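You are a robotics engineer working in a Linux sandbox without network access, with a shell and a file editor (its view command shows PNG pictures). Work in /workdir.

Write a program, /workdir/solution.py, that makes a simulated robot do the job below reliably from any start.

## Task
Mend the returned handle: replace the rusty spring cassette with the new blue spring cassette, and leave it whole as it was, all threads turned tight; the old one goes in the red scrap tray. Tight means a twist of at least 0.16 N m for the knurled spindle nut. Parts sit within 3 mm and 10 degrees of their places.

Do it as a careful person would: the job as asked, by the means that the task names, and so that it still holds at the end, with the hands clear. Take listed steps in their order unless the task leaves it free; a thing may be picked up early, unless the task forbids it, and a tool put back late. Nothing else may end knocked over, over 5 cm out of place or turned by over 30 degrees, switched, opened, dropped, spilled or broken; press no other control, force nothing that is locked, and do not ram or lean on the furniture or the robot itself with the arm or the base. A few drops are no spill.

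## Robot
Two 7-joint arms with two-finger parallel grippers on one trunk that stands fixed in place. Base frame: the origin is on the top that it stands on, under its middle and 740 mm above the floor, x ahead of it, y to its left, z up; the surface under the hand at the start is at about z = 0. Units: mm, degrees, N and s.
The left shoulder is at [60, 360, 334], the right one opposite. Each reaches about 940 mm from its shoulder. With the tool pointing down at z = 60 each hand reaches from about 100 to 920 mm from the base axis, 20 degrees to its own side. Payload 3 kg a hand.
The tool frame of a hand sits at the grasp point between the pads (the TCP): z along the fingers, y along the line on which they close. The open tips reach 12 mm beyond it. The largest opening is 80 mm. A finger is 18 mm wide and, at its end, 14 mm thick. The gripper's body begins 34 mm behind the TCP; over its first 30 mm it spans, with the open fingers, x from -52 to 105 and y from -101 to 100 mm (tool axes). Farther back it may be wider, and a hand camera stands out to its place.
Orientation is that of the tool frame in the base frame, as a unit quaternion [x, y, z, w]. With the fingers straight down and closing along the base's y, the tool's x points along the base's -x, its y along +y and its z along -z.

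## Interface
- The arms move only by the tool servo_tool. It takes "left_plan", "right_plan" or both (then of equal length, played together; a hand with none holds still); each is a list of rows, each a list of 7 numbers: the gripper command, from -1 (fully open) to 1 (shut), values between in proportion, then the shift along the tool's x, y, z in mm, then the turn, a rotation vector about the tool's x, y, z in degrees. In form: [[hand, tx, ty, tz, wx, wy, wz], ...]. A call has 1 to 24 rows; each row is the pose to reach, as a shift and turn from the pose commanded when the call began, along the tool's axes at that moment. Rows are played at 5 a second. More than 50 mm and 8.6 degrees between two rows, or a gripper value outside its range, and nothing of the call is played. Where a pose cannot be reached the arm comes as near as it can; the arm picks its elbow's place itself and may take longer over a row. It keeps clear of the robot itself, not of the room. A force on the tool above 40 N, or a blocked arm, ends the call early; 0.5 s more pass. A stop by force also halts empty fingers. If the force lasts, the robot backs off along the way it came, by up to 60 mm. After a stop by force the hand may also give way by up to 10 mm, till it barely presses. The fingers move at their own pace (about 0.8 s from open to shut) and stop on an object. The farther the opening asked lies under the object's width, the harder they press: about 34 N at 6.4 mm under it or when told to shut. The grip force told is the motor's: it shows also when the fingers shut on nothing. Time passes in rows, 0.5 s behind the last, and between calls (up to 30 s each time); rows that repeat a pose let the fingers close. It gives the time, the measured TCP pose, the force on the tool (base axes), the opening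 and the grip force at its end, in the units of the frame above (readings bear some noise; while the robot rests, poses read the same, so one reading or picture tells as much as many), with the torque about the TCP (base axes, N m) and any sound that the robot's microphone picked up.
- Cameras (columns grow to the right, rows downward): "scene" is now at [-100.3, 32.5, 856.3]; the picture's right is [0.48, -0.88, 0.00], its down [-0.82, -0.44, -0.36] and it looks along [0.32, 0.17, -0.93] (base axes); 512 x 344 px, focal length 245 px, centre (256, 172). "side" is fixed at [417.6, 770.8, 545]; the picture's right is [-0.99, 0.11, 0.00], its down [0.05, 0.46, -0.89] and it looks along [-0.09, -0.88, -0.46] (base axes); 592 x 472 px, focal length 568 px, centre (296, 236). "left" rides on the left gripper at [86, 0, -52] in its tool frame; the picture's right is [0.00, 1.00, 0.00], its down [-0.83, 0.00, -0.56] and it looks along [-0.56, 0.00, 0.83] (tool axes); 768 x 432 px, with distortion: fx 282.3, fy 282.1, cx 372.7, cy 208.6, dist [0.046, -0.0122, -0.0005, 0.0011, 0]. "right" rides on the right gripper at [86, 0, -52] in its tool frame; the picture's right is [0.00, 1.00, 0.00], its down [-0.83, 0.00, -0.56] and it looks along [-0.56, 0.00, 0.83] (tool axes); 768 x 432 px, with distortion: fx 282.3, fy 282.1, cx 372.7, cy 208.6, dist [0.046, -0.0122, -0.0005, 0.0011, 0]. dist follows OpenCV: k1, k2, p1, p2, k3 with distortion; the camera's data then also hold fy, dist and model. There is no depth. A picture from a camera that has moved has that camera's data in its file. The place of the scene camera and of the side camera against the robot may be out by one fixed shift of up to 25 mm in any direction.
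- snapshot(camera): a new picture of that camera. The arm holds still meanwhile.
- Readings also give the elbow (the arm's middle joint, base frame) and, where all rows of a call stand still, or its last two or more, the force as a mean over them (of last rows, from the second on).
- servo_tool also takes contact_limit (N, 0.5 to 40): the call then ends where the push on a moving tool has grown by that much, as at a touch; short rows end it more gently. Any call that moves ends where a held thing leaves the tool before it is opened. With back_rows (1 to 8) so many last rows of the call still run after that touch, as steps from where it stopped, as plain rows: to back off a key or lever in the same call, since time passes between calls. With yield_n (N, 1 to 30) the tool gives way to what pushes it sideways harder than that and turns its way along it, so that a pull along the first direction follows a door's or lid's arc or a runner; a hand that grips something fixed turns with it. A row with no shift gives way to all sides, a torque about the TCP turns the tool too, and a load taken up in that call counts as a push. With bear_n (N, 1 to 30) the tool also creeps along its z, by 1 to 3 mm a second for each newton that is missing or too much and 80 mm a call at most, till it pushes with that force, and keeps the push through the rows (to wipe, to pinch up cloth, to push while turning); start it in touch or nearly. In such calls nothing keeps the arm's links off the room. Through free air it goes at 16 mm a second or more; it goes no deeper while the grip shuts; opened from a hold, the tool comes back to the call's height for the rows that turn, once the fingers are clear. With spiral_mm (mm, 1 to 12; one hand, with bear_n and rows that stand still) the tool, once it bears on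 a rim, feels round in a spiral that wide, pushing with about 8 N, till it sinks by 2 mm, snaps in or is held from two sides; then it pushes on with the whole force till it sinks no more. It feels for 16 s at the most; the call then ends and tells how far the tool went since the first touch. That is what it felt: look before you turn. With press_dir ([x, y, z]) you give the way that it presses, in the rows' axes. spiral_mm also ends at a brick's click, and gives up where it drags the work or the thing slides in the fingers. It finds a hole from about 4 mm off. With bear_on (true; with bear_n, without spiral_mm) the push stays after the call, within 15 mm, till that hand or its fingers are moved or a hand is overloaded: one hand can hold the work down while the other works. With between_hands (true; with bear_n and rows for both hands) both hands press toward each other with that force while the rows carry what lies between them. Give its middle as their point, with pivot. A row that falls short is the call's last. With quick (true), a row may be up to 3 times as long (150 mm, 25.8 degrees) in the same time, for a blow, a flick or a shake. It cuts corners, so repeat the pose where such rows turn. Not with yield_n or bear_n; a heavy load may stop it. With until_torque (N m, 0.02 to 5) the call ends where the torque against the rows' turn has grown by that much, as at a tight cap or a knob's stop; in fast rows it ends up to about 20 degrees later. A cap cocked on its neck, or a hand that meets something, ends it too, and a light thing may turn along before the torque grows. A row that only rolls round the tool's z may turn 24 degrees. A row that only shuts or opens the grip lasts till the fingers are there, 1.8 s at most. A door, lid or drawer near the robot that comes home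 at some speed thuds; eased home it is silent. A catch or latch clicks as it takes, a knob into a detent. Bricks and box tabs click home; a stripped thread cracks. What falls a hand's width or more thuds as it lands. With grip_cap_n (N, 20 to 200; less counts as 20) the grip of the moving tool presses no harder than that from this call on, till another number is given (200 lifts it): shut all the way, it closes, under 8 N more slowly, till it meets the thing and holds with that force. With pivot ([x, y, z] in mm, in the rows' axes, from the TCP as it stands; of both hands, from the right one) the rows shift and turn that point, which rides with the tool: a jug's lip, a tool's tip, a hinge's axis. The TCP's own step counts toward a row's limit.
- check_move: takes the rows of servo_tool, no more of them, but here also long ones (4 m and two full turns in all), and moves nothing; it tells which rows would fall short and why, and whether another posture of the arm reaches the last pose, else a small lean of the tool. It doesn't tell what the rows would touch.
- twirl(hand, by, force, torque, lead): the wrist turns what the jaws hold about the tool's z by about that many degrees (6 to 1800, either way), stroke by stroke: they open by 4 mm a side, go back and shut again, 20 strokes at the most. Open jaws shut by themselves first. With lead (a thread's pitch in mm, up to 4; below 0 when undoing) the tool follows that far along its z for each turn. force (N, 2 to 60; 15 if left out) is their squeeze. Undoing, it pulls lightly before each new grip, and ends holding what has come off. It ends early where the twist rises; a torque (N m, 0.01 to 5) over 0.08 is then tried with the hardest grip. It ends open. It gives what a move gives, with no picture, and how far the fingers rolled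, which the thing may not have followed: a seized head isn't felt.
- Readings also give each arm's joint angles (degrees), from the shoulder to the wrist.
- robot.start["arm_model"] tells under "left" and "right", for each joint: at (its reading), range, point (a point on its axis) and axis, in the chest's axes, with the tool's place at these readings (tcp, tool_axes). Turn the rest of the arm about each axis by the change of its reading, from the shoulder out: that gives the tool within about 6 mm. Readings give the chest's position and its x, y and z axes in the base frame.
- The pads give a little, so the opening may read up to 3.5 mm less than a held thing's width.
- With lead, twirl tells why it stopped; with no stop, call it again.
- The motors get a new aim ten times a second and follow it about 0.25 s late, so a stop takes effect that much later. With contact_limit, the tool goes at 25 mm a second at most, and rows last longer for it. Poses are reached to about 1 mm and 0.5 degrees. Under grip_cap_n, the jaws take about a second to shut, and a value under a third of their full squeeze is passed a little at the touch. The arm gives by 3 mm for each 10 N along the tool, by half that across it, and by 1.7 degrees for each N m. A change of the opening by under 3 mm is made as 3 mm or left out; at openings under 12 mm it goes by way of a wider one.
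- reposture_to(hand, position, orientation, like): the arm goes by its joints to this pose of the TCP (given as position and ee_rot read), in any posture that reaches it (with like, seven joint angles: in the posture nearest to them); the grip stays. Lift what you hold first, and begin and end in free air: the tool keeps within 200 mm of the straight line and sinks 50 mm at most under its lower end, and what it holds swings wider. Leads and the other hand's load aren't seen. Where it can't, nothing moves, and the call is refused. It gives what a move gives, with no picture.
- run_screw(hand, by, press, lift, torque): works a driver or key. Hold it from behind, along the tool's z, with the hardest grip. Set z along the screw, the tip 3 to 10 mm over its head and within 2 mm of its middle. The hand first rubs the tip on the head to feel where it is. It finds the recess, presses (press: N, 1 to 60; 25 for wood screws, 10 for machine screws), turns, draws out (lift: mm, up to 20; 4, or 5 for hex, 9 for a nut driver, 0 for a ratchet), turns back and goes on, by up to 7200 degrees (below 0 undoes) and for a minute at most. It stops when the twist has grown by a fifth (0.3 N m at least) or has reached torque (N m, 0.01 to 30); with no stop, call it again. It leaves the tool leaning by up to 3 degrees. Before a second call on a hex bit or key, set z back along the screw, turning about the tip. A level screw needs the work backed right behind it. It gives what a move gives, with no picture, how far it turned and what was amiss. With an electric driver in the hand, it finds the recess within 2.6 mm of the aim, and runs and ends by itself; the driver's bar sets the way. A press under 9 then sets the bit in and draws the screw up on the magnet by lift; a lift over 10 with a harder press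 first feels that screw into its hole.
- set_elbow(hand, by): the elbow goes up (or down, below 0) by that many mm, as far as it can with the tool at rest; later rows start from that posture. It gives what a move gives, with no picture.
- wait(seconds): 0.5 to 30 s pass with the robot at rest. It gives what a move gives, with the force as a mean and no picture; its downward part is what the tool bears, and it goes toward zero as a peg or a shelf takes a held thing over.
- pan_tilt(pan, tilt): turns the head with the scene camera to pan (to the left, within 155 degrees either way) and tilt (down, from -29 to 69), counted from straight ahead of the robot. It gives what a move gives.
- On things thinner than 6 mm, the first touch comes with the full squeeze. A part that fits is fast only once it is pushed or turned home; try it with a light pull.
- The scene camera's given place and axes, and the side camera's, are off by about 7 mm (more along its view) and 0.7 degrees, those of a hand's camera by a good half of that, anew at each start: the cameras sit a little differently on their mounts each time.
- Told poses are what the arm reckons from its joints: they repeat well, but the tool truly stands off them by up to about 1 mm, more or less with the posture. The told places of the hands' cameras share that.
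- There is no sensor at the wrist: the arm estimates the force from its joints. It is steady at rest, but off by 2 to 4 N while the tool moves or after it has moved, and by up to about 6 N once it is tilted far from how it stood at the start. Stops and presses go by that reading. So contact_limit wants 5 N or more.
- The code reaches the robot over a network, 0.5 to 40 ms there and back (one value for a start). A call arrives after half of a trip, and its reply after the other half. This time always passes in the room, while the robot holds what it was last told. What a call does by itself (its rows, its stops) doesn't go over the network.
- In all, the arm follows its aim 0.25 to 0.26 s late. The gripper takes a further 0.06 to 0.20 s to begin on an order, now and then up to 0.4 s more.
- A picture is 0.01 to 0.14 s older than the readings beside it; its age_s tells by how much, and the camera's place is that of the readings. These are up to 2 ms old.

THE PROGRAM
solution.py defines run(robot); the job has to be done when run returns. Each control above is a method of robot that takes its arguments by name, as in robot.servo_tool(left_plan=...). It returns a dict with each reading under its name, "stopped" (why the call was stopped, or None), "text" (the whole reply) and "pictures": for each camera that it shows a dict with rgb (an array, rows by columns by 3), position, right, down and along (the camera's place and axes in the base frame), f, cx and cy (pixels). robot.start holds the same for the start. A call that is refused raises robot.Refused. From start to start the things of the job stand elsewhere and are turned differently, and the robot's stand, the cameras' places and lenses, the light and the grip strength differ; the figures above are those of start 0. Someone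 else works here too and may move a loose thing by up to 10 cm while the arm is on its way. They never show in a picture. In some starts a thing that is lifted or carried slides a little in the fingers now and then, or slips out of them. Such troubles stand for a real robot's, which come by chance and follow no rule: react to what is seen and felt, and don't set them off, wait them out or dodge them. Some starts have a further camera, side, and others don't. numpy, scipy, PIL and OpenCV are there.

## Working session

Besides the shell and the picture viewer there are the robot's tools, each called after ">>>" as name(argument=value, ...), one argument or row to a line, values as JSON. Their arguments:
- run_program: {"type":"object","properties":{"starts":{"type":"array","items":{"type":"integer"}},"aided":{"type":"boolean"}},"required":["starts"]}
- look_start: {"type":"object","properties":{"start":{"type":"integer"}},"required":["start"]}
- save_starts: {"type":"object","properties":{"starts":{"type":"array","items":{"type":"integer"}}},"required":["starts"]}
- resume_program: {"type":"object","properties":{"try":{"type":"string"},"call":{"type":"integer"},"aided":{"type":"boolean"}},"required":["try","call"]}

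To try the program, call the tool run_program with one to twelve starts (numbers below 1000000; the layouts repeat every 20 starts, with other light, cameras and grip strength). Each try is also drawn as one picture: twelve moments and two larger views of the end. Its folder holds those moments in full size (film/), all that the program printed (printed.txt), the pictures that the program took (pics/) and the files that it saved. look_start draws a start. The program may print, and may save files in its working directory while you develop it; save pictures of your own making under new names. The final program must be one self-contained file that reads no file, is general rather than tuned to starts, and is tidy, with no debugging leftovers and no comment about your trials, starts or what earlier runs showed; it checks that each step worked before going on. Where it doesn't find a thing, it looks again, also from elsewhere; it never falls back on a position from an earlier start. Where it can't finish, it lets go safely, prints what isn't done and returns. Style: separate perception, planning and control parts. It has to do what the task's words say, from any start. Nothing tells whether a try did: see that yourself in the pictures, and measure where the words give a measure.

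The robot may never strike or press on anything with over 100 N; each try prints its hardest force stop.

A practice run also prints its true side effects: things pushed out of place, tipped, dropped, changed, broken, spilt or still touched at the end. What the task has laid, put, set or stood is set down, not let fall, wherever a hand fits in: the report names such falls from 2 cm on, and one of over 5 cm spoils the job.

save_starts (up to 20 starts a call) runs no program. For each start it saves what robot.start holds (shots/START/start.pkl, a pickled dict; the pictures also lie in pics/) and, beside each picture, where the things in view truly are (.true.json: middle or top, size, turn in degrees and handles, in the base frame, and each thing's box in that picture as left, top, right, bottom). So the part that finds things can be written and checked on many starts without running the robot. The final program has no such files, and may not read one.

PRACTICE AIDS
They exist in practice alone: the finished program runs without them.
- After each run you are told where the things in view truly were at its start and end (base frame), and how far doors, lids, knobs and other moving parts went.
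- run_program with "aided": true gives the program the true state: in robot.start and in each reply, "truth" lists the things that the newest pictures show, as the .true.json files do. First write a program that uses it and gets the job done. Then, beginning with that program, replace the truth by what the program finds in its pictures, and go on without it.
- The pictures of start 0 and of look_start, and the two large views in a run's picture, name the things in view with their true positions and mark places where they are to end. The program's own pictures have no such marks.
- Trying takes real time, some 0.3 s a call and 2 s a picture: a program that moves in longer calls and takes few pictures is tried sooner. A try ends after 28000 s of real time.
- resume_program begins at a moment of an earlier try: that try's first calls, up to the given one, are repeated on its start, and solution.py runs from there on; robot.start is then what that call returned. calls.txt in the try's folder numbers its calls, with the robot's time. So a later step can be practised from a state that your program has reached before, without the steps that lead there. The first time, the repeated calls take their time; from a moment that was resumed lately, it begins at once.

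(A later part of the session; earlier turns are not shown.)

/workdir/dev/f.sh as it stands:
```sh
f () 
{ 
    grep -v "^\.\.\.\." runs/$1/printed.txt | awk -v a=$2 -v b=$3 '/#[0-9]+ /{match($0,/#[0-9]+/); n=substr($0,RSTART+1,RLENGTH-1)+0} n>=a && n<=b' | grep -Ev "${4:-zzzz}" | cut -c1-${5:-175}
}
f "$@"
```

```bash
cd /workdir && dev/f.sh 043_start121 150 262 "servo[0-9]* *\(" 220
```

```text
   #150 look left 
  find dust cup 12 (140.1 -81.5 0.0 y0.0 t0.0) share 0.67 TRUE [141.0, -80.0, 20.0] y-90.0 t0
   #153 620s l servo9 contac=10 (140.4 -81.5 28.0 y120.0 t0.1) f[-1,1,3] op75.7/0  
   #154 621s l servo3 grip_c=40 (140.4 -81.5 28.1 y120.0 t0.1) f[-1,1,3] op55.4/29  
   #156 623s l repos  (140.1 -80.7 150.1 y120.0 t0.1) q[75,2,5,147,0,30,-160] f[0,1,0] op55.4/29 T-0.19  dq 1
   #157 625s l repos  (299.4 -20.2 167.5 y134.8 t0.0) q[62,0,-4,147,0,33,-167] f[0,1,1] op55.4/29  dq 4
   #158 631s l servo24 contac=8 (300.4 -20.5 121.5 y134.9 t0.1) f[-1,0,1] op55.4/30 T-0.18  
   #159 633s l servo7 contac=8 (300.4 -21.0 109.3 y134.9 t0.0) f[-1,0,2] op55.4/29 row7 TOUCH 
   #160 636s l servo10 bear_n=30 (300.8 -21.2 107.7 y134.8 t0.3) f[-3,7,28] op55.4/29 heard: snap 
   #164 look left 
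  spindle dust cup (300.0 -20.3 80.0 y-0.2 t0.0) dz 0.0 share 0.25 TRUE [300.0, -20.0, 100.0] y-75.0 t0
The dust cup: it is not seen where it should be. Trying again.
   #166 642s l repos  (271.8 -18.4 227.0 y155.0 t15.8) q[62,-11,3,149,-23,42,-122] f[-1,1,0] op76.4/0 T-0.26  dq 4
   #167 644s l repos  (258.4 -20.8 279.1 y-179.7 t34.0) q[74,-20,-2,152,-48,47,-75] f[1,-1,-1] op76.4/0 T-0.16  dq 2
   #168 look left 
   #169 645s l repos  (333.4 -1.1 280.1 y-149.8 t10.0) q[59,-13,-3,141,-14,52,-85] f[-2,0,2] op76.4/0 T-0.23  dq 1
   #170 look left 
  spindle dust cup (300.0 -20.3 80.0 y-0.2 t0.0) dz 0.0 share 0.43 TRUE [300.0, -20.0, 100.0] y-75.0 t0
  spindle dust cup (300.0 -20.3 80.0 y-0.2 t0.0) dz 0.0 share 0.64 TRUE [300.0, -20.0, 100.0] y-75.0 t0
  fallen dust cup 2 0.58 (300 -21 100) t0 b0 | 0.58 (300 -21 100) t0 b0 | 0.58 (300 -21 100) t0 b0 TRUE [300.0, -20.0, 100.0] y-75.0 t0
   #171 650s l repos  (259.1 -32.5 209.6 y-165.0 t34.2) q[76,-5,-4,146,-48,49,-56] f[0,0,2] op76.4/0  dq 4
   #172 look left 
   #173 652s l repos  (311.6 -10.4 215.9 y-135.0 t4.7) q[61,-6,-4,145,-8,43,-73] f[-2,-1,1] op76.4/0 T-0.15  dq 3
   #174 look left 
   #175 655s l repos  (286.4 -13.5 215.8 y-29.9 t4.9) q[55,-7,3,144,4,47,25] f[-1,1,1] op76.4/0  dq 3
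   #176 look left 
  find dust cup 12 (299.5 -23.7 80.0 y0.0 t0.0) share 0.27 TRUE [300.0, -20.0, 100.0] y-75.0 t0
  find dust cup 12 (299.8 -21.8 80.0 y0.0 t0.0) share 0.61 TRUE [300.0, -20.0, 100.0] y-75.0 t0
  find dust cup 12 (300.5 -21.8 80.0 y0.0 t0.0) share 0.59 TRUE [300.0, -20.0, 100.0] y-75.0 t0
  INSPECT dust cup 3 0.50 (300 -22 100) t0 b0 | 0.50 (300 -21 100) t0 b0 TRUE [300.0, -20.0, 100.0] y-75.0 t0
  spindle dust cup (300.0 -20.3 80.0 y-0.2 t0.0) dz 0.0 share 0.58 TRUE [300.0, -20.0, 100.0] y-75.0 t0
   #177 659s l repos  (380.6 -89.5 189.4 y15.2 t34.1) q[40,21,6,113,30,68,44] f[-1,2,0] op76.4/0 T0.20  dq 1
   #178 look left 
  fallen dust cup 1 0.33 (301 -22 100) t0 b0 | 0.33 (301 -22 100) t0 b0 | 0.33 (301 -22 100) t0 b0 TRUE [300.0, -20.0, 100.0] y-75.0 t0
   #179 663s l repos  (382.4 99.2 189.5 y-0.2 t33.7) q[31,6,1,132,18,72,22] f[0,4,2] op76.4/0 T0.26  dq 3
   #180 look left 
  fallen dust cup 1 0.46 (301 -21 100) t0 b0 | 0.34 (300 -15 108) t90 b85 | 0.33 (299 -16 108) t90 b97 TRUE [300.0, -20.0, 100.0] y-75.0 t0
   #181 667s l repos  (173.0 0.1 189.1 y-0.2 t34.1) q[56,-5,5,148,35,60,37] f[-1,3,1] op76.4/0 T0.27  dq 1
   #182 look left 
  fallen dust cup 1 0.16 (254 69 36) t90 b119 | 0.16 (247 79 36) t90 b91 | 0.15 (247 83 36) t90 b87 TRUE [300.0, -20.0, 100.0] y-75.0 t0
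   #183 670s l repos  (170.8 -159.3 189.0 y14.9 t34.0) q[60,12,10,127,42,53,55] f[-1,3,1] op76.4/0 T0.20  dq 0
   #184 look left 
  fallen dust cup 1 0.17 (258 -138 28) t0 b0 | 0.17 (247 -123 36) t90 b96 | 0.17 (247 -123 36) t90 b96 TRUE [300.0, -20.0, 100.0] y-75.0 t0
   #185 673s l repos  (196.7 -5.5 387.9 y-14.4 t0.1) q[67,-30,2,140,1,70,54] f[-1,-1,0] op76.4/0  dq 2
   #186 675s l repos  (443.7 135.4 389.4 y4.4 t11.5) q[57,-23,-27,132,1,68,36] f[-1,1,2] op76.4/0  dq 3
   #187 677s l repos  (552.6 445.9 361.8 y26.4 t14.4) q[50,-16,-60,123,0,67,18] f[0,2,2] op76.4/0  dq 0
   #188 678s l repos  (410.9 787.1 355.7 y50.0 t10.4) q[39,-10,-89,115,1,65,-1] f[0,1,1] op76.4/0  dq 1
   #189 681s r repos  (560.5 -317.3 285.8 y52.5 t13.9) q[59,-8,-49,132,-25,54,-29] f[-1,0,1] op80.0/0  dq 1
   #190 683s r repos  (267.5 19.0 192.1 y164.9 t29.9) q[76,-5,-7,149,-48,43,-59] f[2,0,2] op80.0/0 T-0.16  dq 1
   #191 look right 
   #192 687s r repos  (271.8 16.4 182.5 y60.1 t14.8) q[68,-4,-5,148,-24,40,23] f[-1,0,1] op80.0/0  dq 1
   #193 689s r repos  (287.3 22.2 181.2 y-45.0 t0.3) q[62,-3,-2,148,0,35,105] f[-1,-1,2] op80.0/0  dq 2
   #194 look right 
   #195 693s r repos  (291.7 -5.4 181.7 y60.0 t0.1) q[55,-6,1,151,0,35,-4] f[0,0,0] op80.0/0  dq 1
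   #196 look right 
   #197 696s r repos  (317.3 4.8 181.6 y164.9 t0.2) q[57,-2,-2,147,0,36,-110] f[-2,-1,1] op80.0/0  dq 2
   #198 look right 
   #199 699s r repos  (305.0 27.0 181.1 y-105.0 t0.2) q[58,-1,-1,145,0,36,-197] f[1,0,1] op80.0/0 T-0.19  dq 1
   #200 look right 
  calibrate 5 [ 1.78  5.99 -4.18  0.2   0.19 -0.35] (300.0 -20.3 0.0 y-0.2 t0.0) -> (300.3 -20.6 0.0 y0.7 t0.0) share 0.84
   #201 701s r repos  (244.5 102.4 194.8 y-113.2 t23.2) q[62,0,6,145,-44,23,-137] f[0,-1,0] op80.0/0  dq 11
   #202 704s r repos  (109.1 133.4 189.2 y-120.2 t34.1) q[67,2,11,145,-88,10,-77] f[1,0,3] op80.0/0 T-0.14  dq 22
   #203 look right 
  fallen dust cup 1 0.31 (356 13 41) t80 b-100 | 0.21 (348 -72 36) t90 b-178 | 0.20 (334 -54 36) t90 b87 TRUE [300.0, -20.0, 100.0] y-75.0 t0
   #204 708s r repos  (204.4 114.4 316.5 y-175.9 t33.9) q[71,-14,8,143,-43,40,-77] f[1,0,0] op80.0/0 T-0.13  dq 2
   #205 710s r repos  (136.9 22.8 388.5 y155.0 t0.1) q[77,-30,1,140,1,70,-77] f[0,-1,1] op80.0/0  dq 1
   #206 712s r repos  (417.3 -95.6 390.3 y88.4 t11.4) q[64,-23,-28,132,1,69,-52] f[0,2,1] op80.0/0  dq 2
   #207 714s r repos  (557.5 -418.3 361.9 y19.3 t14.6) q[50,-15,-58,123,2,67,-27] f[1,0,1] op80.0/0  dq 3
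   #208 716s r repos  (412.8 -785.5 354.9 y-50.0 t10.3) q[40,-10,-90,115,0,65,0] f[1,0,2] op80.0/0 T-0.20  dq 0
   #209 719s l repos  (523.8 267.2 376.3 y-56.0 t14.0) q[54,-19,-43,128,1,68,-45] f[0,2,1] op76.4/0 T-0.14  dq 2
   #210 722s l repos  (181.5 -11.2 387.6 y-160.0 t0.2) q[71,-30,0,140,0,70,-89] f[0,2,2] op76.4/0  dq 1
   #211 723s l repos  (271.1 -159.9 320.5 y-171.3 t17.4) q[75,0,-4,123,-20,52,-88] f[-1,1,2] op76.4/0  dq 4
   #212 725s l repos  (300.0 -289.0 188.7 y165.1 t34.0) q[87,30,-16,106,-40,34,-88] f[-1,0,0] op76.4/0  dq 1
   #213 look left 
  fallen dust cup 1 0.18 (501 -169 28) t90 b156 | 0.18 (500 -177 28) t90 b161 | 0.16 (482 -91 28) t90 b158 TRUE [300.0, -20.0, 100.0] y-75.0 t0
   #214 729s l repos  (271.8 -159.0 320.6 y-171.4 t17.3) q[83,0,-11,123,-20,52,-88] f[0,-2,1] op76.4/0  dq 3
   #215 730s l repos  (182.6 -10.8 388.2 y-159.9 t0.3) q[71,-30,1,140,0,70,-88] f[1,0,1] op76.4/0  dq 1
   #216 732s l repos  (437.5 125.5 390.0 y-91.5 t11.7) q[59,-23,-28,132,1,68,-60] f[0,2,1] op76.4/0  dq 2
   #217 734s l repos  (553.6 440.1 362.3 y-20.6 t14.4) q[48,-16,-58,123,1,67,-30] f[-1,0,1] op76.4/0  dq 3
   #218 736s l repos  (411.4 786.4 355.1 y50.3 t10.1) q[38,-10,-89,115,0,65,0] f[0,2,1] op76.4/0  dq 2
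   #219 739s r repos  (523.1 -266.5 376.9 y55.9 t14.1) q[54,-19,-43,128,1,67,-45] f[0,1,1] op80.0/0 T-0.14  dq 2
   #220 742s r repos  (182.2 11.1 388.1 y160.0 t0.2) q[71,-30,1,140,1,70,-89] f[0,0,1] op80.0/0  dq 1
   #221 744s r repos  (270.9 159.5 320.7 y171.4 t17.5) q[74,0,-2,123,-20,53,-88] f[-1,-1,1] op80.0/0  dq 5
   #222 745s r repos  (300.0 289.0 188.8 y-164.9 t33.7) q[87,30,-15,106,-40,35,-89] f[-1,-1,1] op80.0/0 T-0.14  dq 1
   #223 look right 
  fallen dust cup 1 0.22 (299 103 108) t86 b178 | 0.21 (454 135 28) t90 b154 | 0.20 (461 76 28) t90 b40 TRUE [300.0, -20.0, 100.0] y-75.0 t0
   #224 750s r repos  (269.9 159.3 320.7 y171.9 t17.1) q[82,0,-10,123,-20,53,-89] f[-1,1,1] op80.0/0 T-0.25  dq 3
   #225 751s r repos  (181.4 11.2 388.3 y160.9 t0.0) q[71,-30,1,140,0,70,-89] f[1,0,2] op80.0/0 T-0.14  dq 1
   #226 753s r repos  (391.0 -196.6 278.7 y101.2 t17.9) q[35,-20,-2,147,-15,66,-60] f[-1,-2,-1] op80.0/0 T-0.18  dq 0
   #227 755s r repos  (370.3 -471.0 189.2 y44.8 t33.8) q[-1,-11,-6,154,-30,63,-32] f[-2,0,2] op80.0/0  dq 1
   #228 look right 
  fallen dust cup 1 0.29 (513 -469 28) t90 b88 | 0.22 (513 -475 28) t90 b87 | 0.13 (512 -487 28) t90 b87 TRUE [300.0, -20.0, 100.0] y-75.0 t0
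   #229 759s r repos  (370.9 -471.2 399.9 y44.7 t33.5) q[0,-28,-3,137,-26,95,-44] f[0,0,-1] op80.0/0 T-0.13  dq 0
   #230 761s r repos  (592.1 -8.3 437.1 y149.8 t27.3) q[25,11,17,93,-31,75,-99] f[0,0,1] op80.0/0 T-0.17  dq 5
   #231 763s r repos  (318.2 463.2 399.6 y-119.9 t33.9) q[60,49,28,50,-36,54,-154] f[0,-2,1] op80.0/0  dq 1
   #232 764s r repos  (319.1 463.1 189.5 y-120.4 t34.2) q[59,58,21,64,-44,31,-142] f[0,0,2] op80.0/0 T-0.16  dq 2
   #233 look right 
  fallen dust cup 1 0.41 (151 695 34) t49 b95 | 0.34 (231 711 28) t90 b10 | 0.16 (197 468 28) t90 b76 TRUE [300.0, -20.0, 100.0] y-75.0 t0
   #234 768s r repos  (213.7 296.9 353.0 y-125.1 t21.0) q[67,14,14,102,-23,50,-141] f[0,1,0] op80.0/0  dq 3
   #235 770s r repos  (124.6 25.2 388.5 y-137.4 t0.1) q[80,-30,1,140,0,70,-142] f[1,2,1] op80.0/0  dq 1
   #236 773s r repos  (411.6 -87.8 389.8 y134.3 t11.5) q[65,-23,-28,132,1,68,-96] f[0,0,1] op80.0/0 T-0.16  dq 2
   #237 775s r repos  (557.4 -414.3 362.4 y41.1 t14.4) q[51,-16,-58,124,1,66,-48] f[-1,1,2] op80.0/0 T-0.15  dq 3
   #238 777s r repos  (414.3 -786.1 355.1 y-50.3 t9.9) q[41,-10,-91,115,0,65,0] f[1,2,2] op80.0/0  dq 1
   #239 780s l repos  (305.0 754.2 250.4 y22.6 t14.9) q[-6,-7,-47,136,-22,57,-18] f[2,2,1] op76.4/0  dq 1
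   #240 782s l repos  (191.1 684.1 143.1 y-15.3 t33.9) q[-46,-4,-10,156,-45,50,-35] f[0,2,3] op76.4/0 T0.19  dq 3
   #241 look left 
   #242 784s l repos  (135.1 695.3 150.2 y0.1 t5.0) q[-33,-18,-49,164,-34,34,-51] f[2,2,1] op76.4/0  dq 1
   #243 look left 
   #244 786s l repos  (145.6 700.7 179.7 y45.4 t1.7) q[-60,-18,-17,164,-12,35,-21] f[0,2,0] op76.4/0  dq 1
   #245 787s l repos  (154.9 697.2 180.3 y90.2 t0.9) q[-87,-18,14,164,9,35,9] f[0,0,2] op76.4/0  dq 3
   #246 789s l repos  (161.9 683.6 149.8 y135.0 t5.0) q[-114,-18,45,164,31,35,38] f[0,0,2] op76.4/0  dq 4
   #247 look left 
  find dust cup 12 (160.7 685.9 0.0 y0.0 t0.0) share 0.05 TRUE [300.0, -20.0, 100.0] y-75.0 t0
  find dust cup 12 (148.8 689.8 0.0 y0.0 t0.0) share 0.05 TRUE [300.0, -20.0, 100.0] y-75.0 t0
  find dust cup 12 (140.4 689.1 0.0 y0.0 t0.0) share 0.00 TRUE [300.0, -20.0, 100.0] y-75.0 t0
  INSPECT dust cup 3  TRUE [300.0, -20.0, 100.0] y-75.0 t0
  leg dust cup ('left', '(300.0 -20.3 108.0 y134.8 t0.0)', 'aside 0', 'direct', 'cost 0.0') 0.1s
   #248 791s l repos  (161.6 683.2 260.7 y134.9 t4.9) q[-108,-37,35,159,28,59,39] f[0,0,0] op76.4/0 T-0.24  dq 3
   #249 793s l repos  (344.7 588.7 276.0 y43.7 t5.0) q[-67,-31,26,155,22,57,-13] f[0,2,2] op76.4/0  dq 2
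   #250 795s l repos  (450.3 402.0 280.4 y-46.2 t4.7) q[-25,-24,17,151,14,54,-64] f[-1,2,1] op76.4/0 T-0.13  dq 2
   #251 796s l repos  (438.8 175.7 275.1 y-136.0 t3.1) q[16,-18,9,146,7,52,-116] f[0,1,1] op76.4/0  dq 1
   #252 798s l repos  (299.9 -20.1 259.8 y134.5 t0.3) q[57,-11,1,143,0,48,-168] f[1,1,1] op76.4/0  dq 1
   #253 799s l repos  (300.3 -20.4 183.0 y134.7 t0.0) q[56,-2,1,146,0,36,-168] f[0,1,1] op76.4/0  dq 1
   #254 look left 
  spindle dust cup (300.0 -20.3 80.0 y-0.2 t0.0) dz 0.0 share 0.22 TRUE [300.0, -20.0, 100.0] y-75.0 t0
The dust cup: it is not seen where it should be. Trying again.
   #256 802s l repos  (271.8 -18.6 226.7 y154.9 t15.7) q[63,-11,1,149,-24,41,-122] f[0,0,-1] op76.4/0  dq 3
   #257 804s l repos  (258.1 -20.1 278.9 y179.9 t34.1) q[74,-20,-2,152,-48,47,-75] f[0,-1,-1] op76.4/0  dq 2
   #258 look left 
   #259 806s l repos  (333.6 -1.2 280.2 y-150.0 t9.7) q[58,-13,-2,141,-13,51,-86] f[-1,1,-1] op76.4/0  dq 2
   #260 look left 
  spindle dust cup (300.0 -20.3 80.0 y-0.2 t0.0) dz 0.0 share 0.39 TRUE [300.0, -20.0, 100.0] y-75.0 t0
  spindle dust cup (300.0 -20.3 80.0 y-0.2 t0.0) dz 0.0 share 0.57 TRUE [300.0, -20.0, 100.0] y-75.0 t0
  fallen dust cup 2 0.59 (300 -21 100) t0 b0 | 0.59 (300 -21 100) t0 b0 | 0.59 (300 -21 100) t0 b0 TRUE [300.0, -20.0, 100.0] y-75.0 t0
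   #261 811s l repos  (258.3 -32.7 209.3 y-164.8 t34.1) q[77,-5,-4,147,-49,49,-56] f[2,0,1] op76.4/0 T-0.19  dq 4
   #262 look left 
```

```bash
cd /workdir && dev/f.sh 043_start132 150 224 zzzz 220
```

```text
   #150 440s l servo8  (299.7 -79.0 138.0 y-89.9 t0.1) f[0,0,-2] op25.6/39  
   #151 441s l repos  (299.4 -20.4 137.9 y-90.4 t0.2) q[59,4,-1,147,0,28,-33] f[-1,-1,1] op25.6/38  dq 1
   #152 445s l servo17 contac=7 (299.3 -21.0 106.7 y-90.4 t0.2) f[0,0,2] op25.6/38 row17 TOUCH 
   #153 446s l servo3 bear_n=8 (299.4 -21.2 106.6 y-90.3 t0.0) f[-1,2,7] op25.6/38  
   #154 448s l servo1  (299.4 -21.1 106.6 y-90.4 t0.1) f[0,0,2] op46.8/0  
   #155 449s l servo4  (299.1 -20.5 179.9 y-90.3 t0.2) f[-1,1,-1] op46.8/0  
   #156 450s l servo1  (299.3 -21.5 180.8 y-90.4 t0.2) f[-2,2,-1] op46.8/0  
   #157 look left 
  spindle stop cam (299.1 -20.0 93.0 y89.9 t0.0) dz 0.0 share 0.68 TRUE [300.0, -16.0, 98.0] y-90.0 t0
Done: fit the stop cam
  leg spindle n ('left', '(300.8 31.9 93.8 y-90.1 t0.0)', 'aside 0', 'direct', 'cost 0.0') 0.1s
   #158 451s l servo3  (301.0 32.1 167.3 y-89.8 t0.3) f[-3,-1,-1] op46.8/0  
   #159 452s l servo1  (300.7 31.7 169.7 y-90.4 t0.3) f[-2,0,-2] op46.8/0  
   #160 look left 
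  find spindle n 12 (300.9 31.5 80.0 y-150.1 t0.0) share 0.75 TRUE [301.0, 32.0, 86.0] y161.0 t0
   #161 453s l servo1  (300.7 31.7 169.6 y-90.4 t0.3) f[-2,0,-2] op46.8/0  
   #162 454s l servo2  (301.1 31.3 134.0 y-90.4 t0.4) f[-2,0,1] op46.8/0  
   #163 456s l servo9 contac=10 (300.9 31.3 94.5 y-90.4 t0.3) f[0,0,2] op46.8/0 T0.17  
   #164 458s l servo3 grip_c=40 (300.9 31.3 94.5 y-90.4 t0.3) f[0,0,2] op24.4/38 T0.17  
   #165 459s l servo8  (300.9 31.3 131.3 y-90.4 t0.3) f[0,1,-1] op0.0/28 row7 the held thing left the tool 
The spindle nut: it has slipped out of the fingers. Trying again.
   #166 460s l servo1  (300.9 31.3 131.1 y-90.4 t0.3) f[0,1,-1] op45.4/0  
   #167 462s l servo4  (300.1 32.0 206.6 y-90.4 t0.3) f[-1,2,-1] op45.4/0  
   #168 464s l repos  (271.3 1.0 279.5 y-135.4 t34.2) q[74,-10,-2,138,-32,72,-47] f[-1,1,-4] op45.4/0  dq 3
   #169 look left 
   #170 465s l repos  (320.6 64.9 280.5 y-119.9 t10.1) q[54,-21,-1,148,-12,57,-61] f[-3,1,-1] op45.4/0  dq 1
   #171 look left 
  spindle spindle n (299.1 -20.0 102.0 y-0.1 t0.0) dz 0.0 share 0.30 TRUE [248.0, 43.0, 16.0] y-58.0 t0
  spindle spindle n (299.1 -20.0 102.0 y-0.1 t0.0) dz 0.0 share 0.19 TRUE [248.0, 43.0, 16.0] y-58.0 t0
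   #172 467s l repos  (535.9 355.8 323.9 y-35.3 t6.3) q[44,-15,-43,132,-5,61,-31] f[-2,-2,0] op45.4/0  dq 3
   #173 469s l repos  (412.8 786.2 355.7 y50.2 t10.2) q[39,-10,-89,115,0,65,0] f[-1,-2,0] op45.4/0  dq 1
   #174 472s r repos  (559.8 -318.9 285.0 y52.2 t13.5) q[58,-8,-49,132,-24,54,-29] f[0,0,0] op80.0/0 T0.15  dq 0
   #175 475s r repos  (266.5 18.4 191.6 y165.1 t30.0) q[82,-5,-13,149,-48,44,-58] f[1,0,1] op80.0/0  dq 5
   #176 look right 
   #177 478s r repos  (270.0 15.1 181.7 y60.2 t14.5) q[74,-4,-10,148,-24,39,23] f[0,-1,1] op80.0/0 T0.19  dq 4
   #178 481s r repos  (286.7 22.4 181.0 y-45.0 t0.1) q[67,-3,-7,148,-1,35,105] f[0,0,-1] op80.0/0  dq 7
   #179 look right 
   #180 484s r repos  (290.7 -5.1 181.6 y60.0 t0.2) q[60,-6,-3,151,-1,35,-2] f[0,0,0] op80.0/0  dq 3
   #181 look right 
   #182 487s r repos  (316.0 5.1 181.6 y165.2 t0.1) q[62,-3,-7,147,-1,36,-110] f[-1,0,1] op80.0/0  dq 7
   #183 look right 
   #184 490s r repos  (303.3 26.6 181.2 y-105.0 t0.1) q[62,-1,-5,145,0,36,-197] f[1,-1,1] op80.0/0 T0.18  dq 5
   #185 look right 
  calibrate 5 [ 0.63 -5.71 -2.42 -0.42  0.26 -0.39] (299.1 -20.0 0.0 y-0.1 t0.0) -> (300.6 -20.2 0.0 y0.6 t0.0) share 0.93
   #186 491s r servo1  (303.3 26.6 181.2 y-105.1 t0.1) f[1,-1,1] op80.0/0 T0.20  
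   #187 495s r repos  (335.2 -20.6 245.8 y123.3 t16.1) q[52,-5,-4,136,10,63,-82] f[0,-1,0] op80.0/0 T-0.15  dq 3
   #188 498s r repos  (332.3 -60.1 339.3 y-0.1 t34.0) q[36,-9,1,126,20,90,33] f[0,0,-1] op80.0/0  dq 1
   #189 look right 
   #190 499s r servo1  (332.3 -60.1 339.1 y-0.0 t34.0) f[0,1,-1] op80.0/0  
   #191 500s r repos  (404.6 -22.8 391.1 y0.1 t10.2) q[36,-9,5,118,7,78,39] f[-1,-1,0] op80.0/0  dq 4
   #192 look right 
   #193 502s r repos  (551.6 -250.8 401.4 y-15.9 t9.4) q[35,-9,-24,117,5,74,26] f[1,0,0] op80.0/0  dq 2
   #194 504s r repos  (558.5 -533.8 387.7 y-32.9 t10.6) q[39,-10,-59,116,2,70,13] f[1,1,0] op80.0/0  dq 0
   #195 506s r repos  (411.6 -786.7 355.3 y-49.9 t10.3) q[39,-10,-90,115,0,65,0] f[-1,0,1] op80.0/0  dq 1
   #196 507s l servo1  (413.1 785.7 354.9 y50.0 t10.0) f[-1,-1,1] op80.0/0 T0.18  
   #197 509s l repos  (555.0 315.3 284.8 y-46.0 t12.2) q[60,-7,-50,131,-21,58,-25] f[-1,1,-1] op80.0/0  dq 3
   #198 511s l repos  (272.2 -10.1 191.4 y-150.0 t30.2) q[84,-3,-15,146,-41,51,-50] f[0,0,0] op80.0/0  dq 8
   #199 look left 
   #200 512s l servo1  (272.7 -9.9 191.6 y-149.9 t30.2) f[0,0,0] op80.0/0  
   #201 516s l repos  (290.7 -5.2 181.6 y45.0 t0.0) q[60,-5,-2,150,0,35,103] f[0,1,0] op80.0/0  dq 2
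   #202 look left 
   #203 517s l servo1  (290.7 -5.2 181.6 y45.0 t0.0) f[-1,1,0] op80.0/0  
   #204 520s l repos  (294.0 22.5 181.7 y-59.8 t0.2) q[57,-8,-2,154,0,35,-4] f[-1,-1,0] op80.0/0  dq 2
   #205 look left 
   #206 521s l servo1  (294.1 22.6 181.5 y-59.7 t0.2) f[-1,-2,0] op80.0/0  
   #207 524s l repos  (319.7 12.0 181.6 y-165.1 t0.2) q[55,-4,-2,149,0,35,-112] f[-1,1,1] op80.0/0  dq 2
   #208 look left 
   #209 525s l servo1  (319.7 11.9 181.6 y-164.9 t0.2) f[-1,1,1] op80.0/0  
   #210 527s l repos  (313.4 -0.5 184.0 y150.0 t0.3) q[75,-4,-20,148,-2,35,-154] f[1,2,0] op80.0/0  dq 4
   #211 528s l repos  (307.4 -9.0 181.3 y105.1 t0.2) q[100,-4,-44,148,-5,35,-195] f[0,1,0] op80.0/0  dq 3
   #212 look left 
  UNCHANGED 0.85 foot 0.65 plate 0.54 [([300.0, -16.0, 98.0], '11/1,17/1,22/1,10/1,12/10,22/5,10/1', False), ([248.0, 43.0, 16.0], '12/8,14/16,13/19,16/10,21/6,3/9,6/1', False)]
  fallen spindle n 5 0.40 (248 42 14) t0 b0 | 0.40 (248 42 14) t0 b0 | 0.24 (292 -9 99) t0 b0 TRUE [248.0, 43.0, 16.0] y-58.0 t0
   #213 556s l repos  (211.6 20.6 123.3 y-150.2 t34.0) q[82,2,-6,152,-47,47,-35] f[0,1,0] op80.0/0  dq 3
   #214 look left 
   #215 557s l repos  (214.5 42.8 121.4 y-104.4 t17.9) q[76,-2,-8,157,-24,39,-17] f[0,0,-1] op80.0/0  dq 6
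   #216 559s l repos  (240.8 56.2 129.4 y-59.8 t5.0) q[61,-6,-1,161,0,30,-1] f[-3,1,2] op80.0/0  dq 1
   #217 look left 
   #218 562s l repos  (237.1 31.5 130.0 y45.0 t4.8) q[54,-5,8,162,14,22,94] f[-2,0,1] op80.0/0  dq 7
   #219 look left 
  find spindle n 12 (247.9 42.4 8.0 y0.0 t0.0) share 0.79 TRUE [248.0, 43.0, 16.0] y-58.0 t0
  find spindle n 12 (249.1 40.6 8.0 y0.0 t0.0) share 0.71 TRUE [248.0, 43.0, 16.0] y-58.0 t0
  find spindle n 12 (249.5 43.6 8.0 y0.0 t0.0) share 0.85 TRUE [248.0, 43.0, 16.0] y-58.0 t0
  UNCHANGED 0.00 foot -1.00 plate -1.00 [([300.0, -16.0, 98.0], '11/1,17/1,22/1,10/1,12/10,22/5,10/1', False), ([248.0, 43.0, 16.0], '12/8,14/16,13/19,16/10,21/6,3/9,6/1', False)]
  leg spindle n None 8.7s
  leg spindle n None 8.6s
Stopped: no arm can carry the spindle nut to its place. Not done: fit the nut and turn it tight; press on the dust cup.
   #220 580s l servo1  (237.0 31.4 129.9 y44.8 t4.8) f[-2,0,1] op80.0/0  
   #221 581s l repos  (237.5 31.0 149.6 y44.8 t4.8) q[53,-9,9,162,13,26,95] f[-2,0,-1] op80.0/0  dq 0
   #222 583s l repos  (466.0 153.5 231.2 y44.7 t10.2) q[49,-9,-25,146,9,40,63] f[-3,-1,-1] op80.0/0 T0.13  dq 1
   #223 585s l repos  (563.5 454.3 301.3 y46.1 t11.9) q[42,-9,-55,130,6,53,31] f[-2,0,0] op80.0/0  dq 3
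   #224 587s l repos  (412.6 785.1 355.3 y49.8 t10.3) q[40,-10,-90,115,0,65,0] f[-1,0,0] op80.0/0  dq 0
```

```bash
cd /workdir && cat dev/crop.py && python3 dev/crop.py 3 3 70 043_start121:164,168,170,172:300,-20,110 043_start132:214,217:248,43,14
```

```text
# crop.py cols k half run:call:x,y,z ... -> v/a.png
import sys; sys.path.insert(0,'/workdir/dev')
exec(open('/workdir/dev/tp.py').read()); from pic import files
cols,k,half=int(sys.argv[1]),float(sys.argv[2]),int(sys.argv[3]); ims=[]
for a in sys.argv[4:]:
    run,calls,p=a.split(':'); p=np.array([float(x) for x in p.split(',')])
    for c in calls.split(','):
        d=load(files(run)[int(c)]); v=View(d,np.zeros(6)); u=np.clip(v.project(p[None])[0],0,[767,431]).astype(int)
        im=cv2.copyMakeBorder(d['rgb'],200,200,200,200,0)[u[1]+200-half:u[1]+200+half,u[0]+200-half:u[0]+200+half]
        im=cv2.resize(im,None,fx=k,fy=k,interpolation=cv2.INTER_CUBIC); cv2.putText(im,'%s:%s d%.0f'%(run[4:],c,np.linalg.norm(v.place-p)),(3,12),0,.4,(255,255,0),1); ims.append(im)
sheet(ims,cols)
```

```bash
cd /workdir && sed -n 1,330p src/c_planning.py
```

```text
# ======================================================================================
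# Planning
# ======================================================================================

HOVER = 75.0                                    # the hand looks at its work from this far back
DRAWN_IN = np.array([0.0, -30, 0, 140, 0, 70, 0])
CLOSEST = 3.0                                   # least gap between the arm and the room
ELBOW_ROOM = 24.0                               # the robot keeps its arms this much farther apart
RELAY = 4.0                                     # what it costs to set a part down and take it anew
SWEEP = 4.0                                     # what it costs to take a part from aside
WIDEST = 80.0
MEETING = (400.0, 0.0, 420.0)                   # where one hand passes a part to the other
OTHER = {"left": "right", "right": "left"}
FINGER_BALLS, FOREARM_BALLS = 16, 13
LEANS = (0, 10, -10, 20, -20, 30, 40)
EVERY_WAY = np.arange(0, 360, 15)
CAMERA_PLACE, CAMERA_AXIS = np.array([86.0, 0, -52]), np.array([-0.56, 0, 0.83])
STRAIGHT_DOWN = 34                              # the lean at which the camera looks straight down


def part_balls(part):
    """Balls (x, y, z, radius) that cover a part, in its frame."""
    size = min(part.height / 2, 7.0)
    angles = np.radians(np.arange(0, 360, 30))
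    rim = (part.radius - size + 2) * np.c_[np.cos(angles), np.sin(angles)]
    spots = [*rim, (0, 0), (part.reach - size, 0)]
    return np.array([(x, y, z, size) for x, y in spots for z in (size, part.height - size)])


def hand_balls(opening):
    """Balls (x, y, z, radius) that cover the hand, in the tool frame; those of the fingers come first."""
    half = opening / 2
    fingers = [(x, s * (half + y), z, r) for s in (-1, 1) for x in (-3, 3)
               for y, z, r in ((7, 5, 7), (8, -6, 8), (14, -18, 10), (20, -28, 11))]
    body = [(x, y, z, 16) for x in (-15, 15) for y in np.linspace(-86, 86, 8) for z in (-50, -78, -106)]
    block = [(-45, y, z, 9) for y in (-9, 9) for z in (-41, -62)]
    camera = [(86, 0, -52, 21), (66, 0, -74, 11), (46, 0, -90, 11)]
    wrist = [(0, 0, z, 48) for z in (-135, -175, -215)]
    return np.array(fingers + body + block + camera + wrist, float)


class Chain:
    """The kinematics of one arm. Its methods take stacks of postures, in degrees."""

    def __init__(self, model, chest):
        self.zero = np.array(model["at"], float)
        self.low, self.high = np.array(model["range"], float).T
        self.points = carry(chest, np.array(model["point"], float))
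        self.axes = np.array(model["axis"], float) @ chest[:3, :3].T
        self.axes /= np.linalg.norm(self.axes, axis=1, keepdims=True)
        self.tool = chest @ shift(*model["tcp"])
        self.tool[:3, :3] = chest[:3, :3] @ Rotation.from_matrix(np.transpose(model["tool_axes"])).as_matrix()
        self.shoulder = self.points[1]

    def forward(self, joints):
        """The tool's poses, and a point on and the direction of each joint's axis."""
        joints = np.atleast_2d(joints)
        link, points, axes = np.tile(np.eye(4), (len(joints), 1, 1)), [], []
        for point, axis, angles in zip(self.points, self.axes, (joints - self.zero).T):
            points.append(link[:, :3, :3] @ point + link[:, :3, 3])
            axes.append(link[:, :3, :3] @ axis)
            step = np.tile(np.eye(4), (len(joints), 1, 1))
            step[:, :3, :3] = Rotation.from_rotvec(np.outer(angles, axis), degrees=True).as_matrix()
            step[:, :3, 3] = point - step[:, :3, :3] @ point
            link = link @ step
        return link @ self.tool, np.stack(points, 1), np.stack(axes, 1)

    def usual_postures(self, tools, swivel=0.0):
        """Rough postures with the elbow up, from which to solve for the tool poses."""
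        x, y = (tools[:, :2, 3] - 200 * tools[:, :2, 2] - self.shoulder[:2]).T
        facing = np.degrees(np.arctan2(y, x)) * self.axes[0, 2]
        joints = np.tile([0.0, 10, swivel, 130, 0, 40, 0], (len(tools), 1))
        joints[:, 0] = facing - swivel
        error = np.swapaxes(self.forward(joints)[0], 1, 2)[:, :3, :3] @ tools[:, :3, :3]
        roll = np.degrees(np.arctan2(error[:, 1, 0] - error[:, 0, 1], error[:, 0, 0] + error[:, 1, 1]))
        joints[:, 6] = roll * np.sign(self.axes[6] @ self.tool[:3, 2])
        return joints

    def solve(self, tools, joints):
        """Postures for the tool poses, near the given ones, and how far they keep from the joints' ends."""
        joints, middle = np.array(joints, float), (self.low[6] + self.high[6]) / 2
        for _ in range(25):
            poses, points, axes = self.forward(joints)
            twist = Rotation.from_matrix(tools[:, :3, :3] @ np.swapaxes(poses[:, :3, :3], 1, 2)).as_rotvec()
            error = np.c_[(tools - poses)[:, :3, 3] / 300, twist]
            if np.abs(error).max() < 1e-4:
                break
            rates = np.concatenate([np.cross(axes, poses[:, None, :3, 3] - points) / 300, axes], axis=2)
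            change = (rates @ np.linalg.solve(np.swapaxes(rates, 1, 2) @ rates + 1e-3 * np.eye(6),
                                              error[..., None]))[..., 0]
            joints += np.degrees(change * np.minimum(1, 0.4 / (np.abs(change).max(1, keepdims=True) + 1e-9)))
            joints[:, :6] = joints[:, :6].clip(self.low[:6], self.high[:6])
        joints[:, 6] = middle + wrap(joints[:, 6] - middle)
        slack = np.minimum(joints - self.low, self.high - joints).min(1)
        return joints, np.where(np.abs(error).max(1) < 2e-3, slack, -1.0)

    def roll_to_middle(self, joints):
        """The turn about the tool's z that brings the last joint to the middle of its range."""
        return ((self.low[6] + self.high[6]) / 2 - joints[6]) * np.sign(self.axes[6] @ self.tool[:3, 2])

    def drawn_in(self, joints):
        """The posture with the hand high and near the shoulder, facing the same way."""
        return np.r_[joints[0] + joints[2], DRAWN_IN[1:6], joints[6]].clip(self.low + 5, self.high - 5)

    def parked(self, spot):
        """The posture with the hand out to the side, and the slim side of the shoulder toward a spot close by."""
        way = spot[:2] - self.shoulder[:2]
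        facing = np.clip(bearing(way) * self.axes[0, 2], -40, 100) if np.linalg.norm(way) < 280 else 40
        return np.array([facing, -10, -50 - facing, 115, 0, 65, 0])

    def balls(self, joints):
        """The tool's poses, and the centres and radii of balls that cover the forearm and the upper arm."""
        poses, points, axes = self.forward(joints)
        shoulder, elbow, wrist = points[:, 1], points[:, 3], points[:, 5]
        forearm = axes[:, 4] * np.sign(((wrist - elbow) * axes[:, 4]).sum(1, keepdims=True))
        balls = [(wrist - back * forearm, radius) for back, radius in ((0, 55), (240, 60), (310, 60))]
        balls += [(wrist - back * forearm + s * out * axes[:, 5], radius) for s in (-1, 1)
                  for back, out, radius in ((0, 78, 52), (60, 85, 42), (120, 70, 42), (180, 30, 55))]
        balls += [(elbow + s * 55 * axes[:, 3], 60) for s in (-1, 1)]
        balls += [(shoulder + share * (points[:, 2] - shoulder), 62) for share in (0.35, 0.7)]
        balls += [(shoulder + s * 72 * axes[:, 1], 60) for s in (-1, 1)]
        return poses, np.stack([centre for centre, _ in balls], 1), np.array([radius for _, radius in balls], float)

    def forearm(self, joints):
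        """The centres and radii of the balls that cover the forearm."""
        _, centres, radii = self.balls(joints)
        return centres[:, :FOREARM_BALLS], radii[:FOREARM_BALLS]


def box(pose, x0, x1, y0, y1, z0, z1):
    middle = shift((x0 + x1) / 2, (y0 + y1) / 2, (z0 + z1) / 2)
    return inverse(pose @ middle), np.array([x1 - x0, y1 - y0, z1 - z0]) / 2, 0.0


def drum(pose, radius, z0, z1):
    return inverse(pose @ shift(0, 0, (z0 + z1) / 2)), np.array([radius, (z1 - z0) / 2]), 0.0


def ball(centre, radius):
    return shift(*-centre), np.zeros(3), radius


def top(solid):
    into, half, rounding = solid
    return inverse(into)[2, 3] + half[-1] + rounding


def gaps(solids, centres, radii):
    """For each set of balls (n, k, 3): its least distance from the solids."""
    least = np.full(len(centres), np.inf)
    for into, half, rounding in solids:
        local = np.abs(centres @ into[:3, :3].T + into[:3, 3])
        if len(half) == 2:
            local = np.stack([np.hypot(local[..., 0], local[..., 1]), local[..., 2]], axis=-1)
        beyond = local - half
        distance = np.linalg.norm(np.maximum(beyond, 0), axis=-1) + np.minimum(beyond.max(-1), 0)
        least = np.minimum(least, (distance - rounding - radii).min(-1))
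    return least


class Room:
    """What is known of the bench: the fixed things, and where the loose parts lie."""

    def __init__(self, chains):
        self.chains = chains
        self.handle = self.tray = self.leaflet = None
        self.parts = {}
        self.fallen = set()             # parts that lie askew or on other things
        self.upside_down = set()        # these have the poses that they seem to have
        self.make_way(np.zeros(3))

    def make_way(self, spot):
        """Choose for each arm how it waits while the other works at the spot."""
        self.parking = {side: chain.parked(spot) for side, chain in self.chains.items()}

    def trunk(self):
        """The robot's mast and the feet of its arms."""
        here = np.eye(4)
        solids = [drum(here, 48, 0, 85), box(here, -170, 78, -28, 28, 84, 108),
                  box(shift(-15, 0, 100) @ turn(0, -10, 0), -18, 18, -16, 16, 0, 800)]
        for chain in self.chains.values():
            foot = shift(*chain.shoulder[:2], 0)
            solids += [box(foot, -155, 0, -95, 95, 0, 100), drum(foot, 103, 0, 141), drum(foot, 64, 141, 390)]
        return solids

    def furniture(self):
        """The holder with the handle, the leaflet and the tray, and zones to keep out of for all else."""
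        if self.handle is None:
            return [box(np.eye(4), 130, 1000, -700, 700, 0, 275)]
        solids = [box(self.handle, *size) for size in (
            (-56, 56, -151, 151, 0, HOLDER_FOOT), (-36, 36, -124, 124, 0, PLATE_TOP - 1), (-80, 0, -13, 13, 0, 40),
            (-4, 4, -4, 4, 0, STUD_TOP))]
        solids += [box(self.handle, -50, 50, y - half, y + half, 0, height)
                   for y in CLAMP_PLACES for half, height in ((14, PLATE_TOP - 1), (10, CLAMP_TOP))]
        solids += [box(self.handle, *size) for size in (
            (225, 800, -900, -380, 0, 140), (225, 800, 285, 900, 0, 140), (385, 800, -900, 900, 0, 900))]
        if self.leaflet is None:
            solids.append(box(self.handle @ shift(70, 0, 0) @ LEAFLET_SLOPE, 0, 300, -330, 330, 0, 310))
        else:
            solids += [box(self.leaflet @ LEAFLET_SLOPE, -6, 10, -215, 215, 0, 312),
                       box(self.leaflet, 40, 200, -215, 215, 0, 70)]
        if self.tray is not None:
            solids += [box(self.tray, *size, 0, 27) for size in (
                (-57, -50, -77, 77), (50, 57, -77, 77), (-57, 57, -77, -70), (-57, 57, 70, 77))]
        return solids

    def loose(self, without):
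        return [drum(pose, part.reach, 0, part.height) for part, pose in self.parts.items() if part not in without]

    def parked_arm(self, working):
        chain = self.chains[OTHER[working]]
        _, centres, radii = chain.balls(self.parking[OTHER[working]])
        return ([ball(centre, radius + ELBOW_ROOM) for centre, radius in zip(centres[0], radii)]
                + [drum(shift(*chain.shoulder[:2], 0), 60 + ELBOW_ROOM, 140, 390)])

    def stacked(self):
        return [part for part, pose in self.parts.items() if self.handle is not None and apart(pose, self.handle) < 6]

    def over_handle(self, pose):
        return self.handle is not None and bool((np.abs((inverse(self.handle) @ pose)[:2, 3]) < (60, 130)).all())

    def in_tray(self, part):
        return part in self.parts and self.floor(part.middle(self.parts[part])[None])[0] == TRAY_FLOOR

    def set_handle(self, handle):
        """Take a better pose for the handle, and with it for the parts on its spindle."""
        self.parts.update({part: handle @ inverse(self.handle) @ self.parts[part] for part in self.stacked()})
        self.handle = handle

    def floor(self, places):
        """The height of the bench, the tray, the holder, the handle's plate or a clamp at each of the places (n, 3)."""
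        heights = np.zeros(len(places))
        clamps = [(self.handle @ shift(0, y, 0), (47, 10), CLAMP_TOP) for y in CLAMP_PLACES]
        for pose, half, height in [(self.tray, (50, 70), TRAY_FLOOR), (self.handle, (55, 150), HOLDER_FOOT),
                                   (self.handle, (33, 120), PLATE_TOP), *clamps]:
            heights[(np.abs(carry(inverse(pose), places)[:, :2]) < half).all(1)] = height
        return heights

    def floor_for(self, part):
        """The same with the other parts on it. The cup is hollow and goes over them."""
        def floor(places):
            heights = self.floor(places)
            for other, pose in self.parts.items() if part is not CUP else ():
                on_it = np.linalg.norm(places[:, :2] - pose[:2, 3], axis=1) < other.radius
                heights = np.maximum(heights, on_it * (pose[2, 3] + other.height))
            return heights

        return floor

    def supported(self, part, places):
        """Which of the places (n, 3) are on the floor there, and not inside something that stands on the bench."""
        return (self.floor(places) == places[:, 2]) & ((places[:, 2] > 0) | self.open_bench(places, 2, [part]))

    def resting_places(self, part, spot, span):
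        """The places round the spot where a fallen part may rest, and those on top of the stud."""
        step = min(part.radius / 4, 5)
        places = grid(span, span, step) + spot
        places[:, 2] = self.floor_for(part)(places)
        on_stud = grid(16, 16, step) + raised(self.handle, STUD_TOP)[:3, 3]
        return np.vstack([places[(places[:, 2] > 0) | self.open_bench(places, 2)],
                          on_stud[np.abs(on_stud - spot)[:, :2].max(1) <= span]])

    def open_bench(self, places, gap, without=()):
        """Which of the places (n, 3) have that much free bench round them."""
        solids = self.trunk() + self.furniture() + self.loose(without) + [box(self.tray, -57, 57, -77, 77, 0, 27)]
        return gaps(solids, places[:, None] * [1, 1, 0] + [0, 0, 6], gap) > 0


@dataclass
class Goal:
    """The poses in which a part may end, and what each costs."""
    places: np.ndarray
    costs: np.ndarray
    kind: str = "bench"

    @classmethod
    def among(cls, kind, spots, costs, yaws):
        places = np.array([spot @ turn(0, 0, yaw) for spot in spots for yaw in yaws])
        return cls(places, np.repeat(np.array(costs, float), len(yaws)), kind)


@dataclass
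class Leg:
    """One carry of a part: by which arm, with which grip (the tool's pose in the part's frame), and where to.

    In a tight place the wide open jaws come down aside of the part and sweep it to their middle.
    """
    side: str
    grip: np.ndarray
    aside: float
    opening: float
    goal: Goal
    cost: float

    def tool(self, pose):
        return pose @ self.grip @ shift(0, self.aside, 0)


class Planner:
    """Chooses arm, grip, places and ways that keep clear of the room."""

    def __init__(self, room):
        self.room = room
        self.shunned = {side: [] for side in room.chains}       # postures in which an arm was blocked
        self.shunned_places = []

    def shun(self, side, posture):
        self.shunned[side].append(posture)
        self.shunned_places.append(self.room.chains[side].forward(posture)[0][0, :3, 3] * [1, 1, 0])

    def clearance(self, side, joints, opening, solids, load=None):
        """For each posture the gap between the arm, with its load (balls in the tool frame), and the solids."""
        chain = self.room.chains[side]
        hand = hand_balls(opening) if load is None else np.vstack([hand_balls(opening), load])
        return np.minimum(gaps(solids, carry(chain.forward(joints)[0], hand[:, :3]), hand[:, 3]),
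                          gaps(solids, *chain.forearm(joints)))

    def stances(self, side, tools, opening, part=None, back=HOVER, margin=CLOSEST):
        """For each tool pose: what it costs to work there (inf if the arm can't), and the posture to look from."""
        room, chain = self.room, self.room.chains[side]
        solids = room.trunk() + room.parked_arm(side) + room.furniture() + room.loose([part])
        (fingers, body), hovers = np.split(hand_balls(opening), [FINGER_BALLS]), tools @ shift(0, 0, -back)
        if part is not None and opening > part.opening:
            widths = np.linspace(2 * part.radius, opening, 4)
            fingers = np.vstack([hand_balls(width)[:FINGER_BALLS] for width in widths])
        gap = np.min([gaps(solids, carry(tools @ shift(0, 0, -back * share), body[:, :3]), body[:, 3])
                      for share in (0, 0.33, 0.67, 1)], axis=0)
        gap = np.minimum(gap, (carry(tools, body[:, :3])[..., 2] - body[:, 3]).min(1))
        finger_balls = carry(tools, fingers[:, :3])
```

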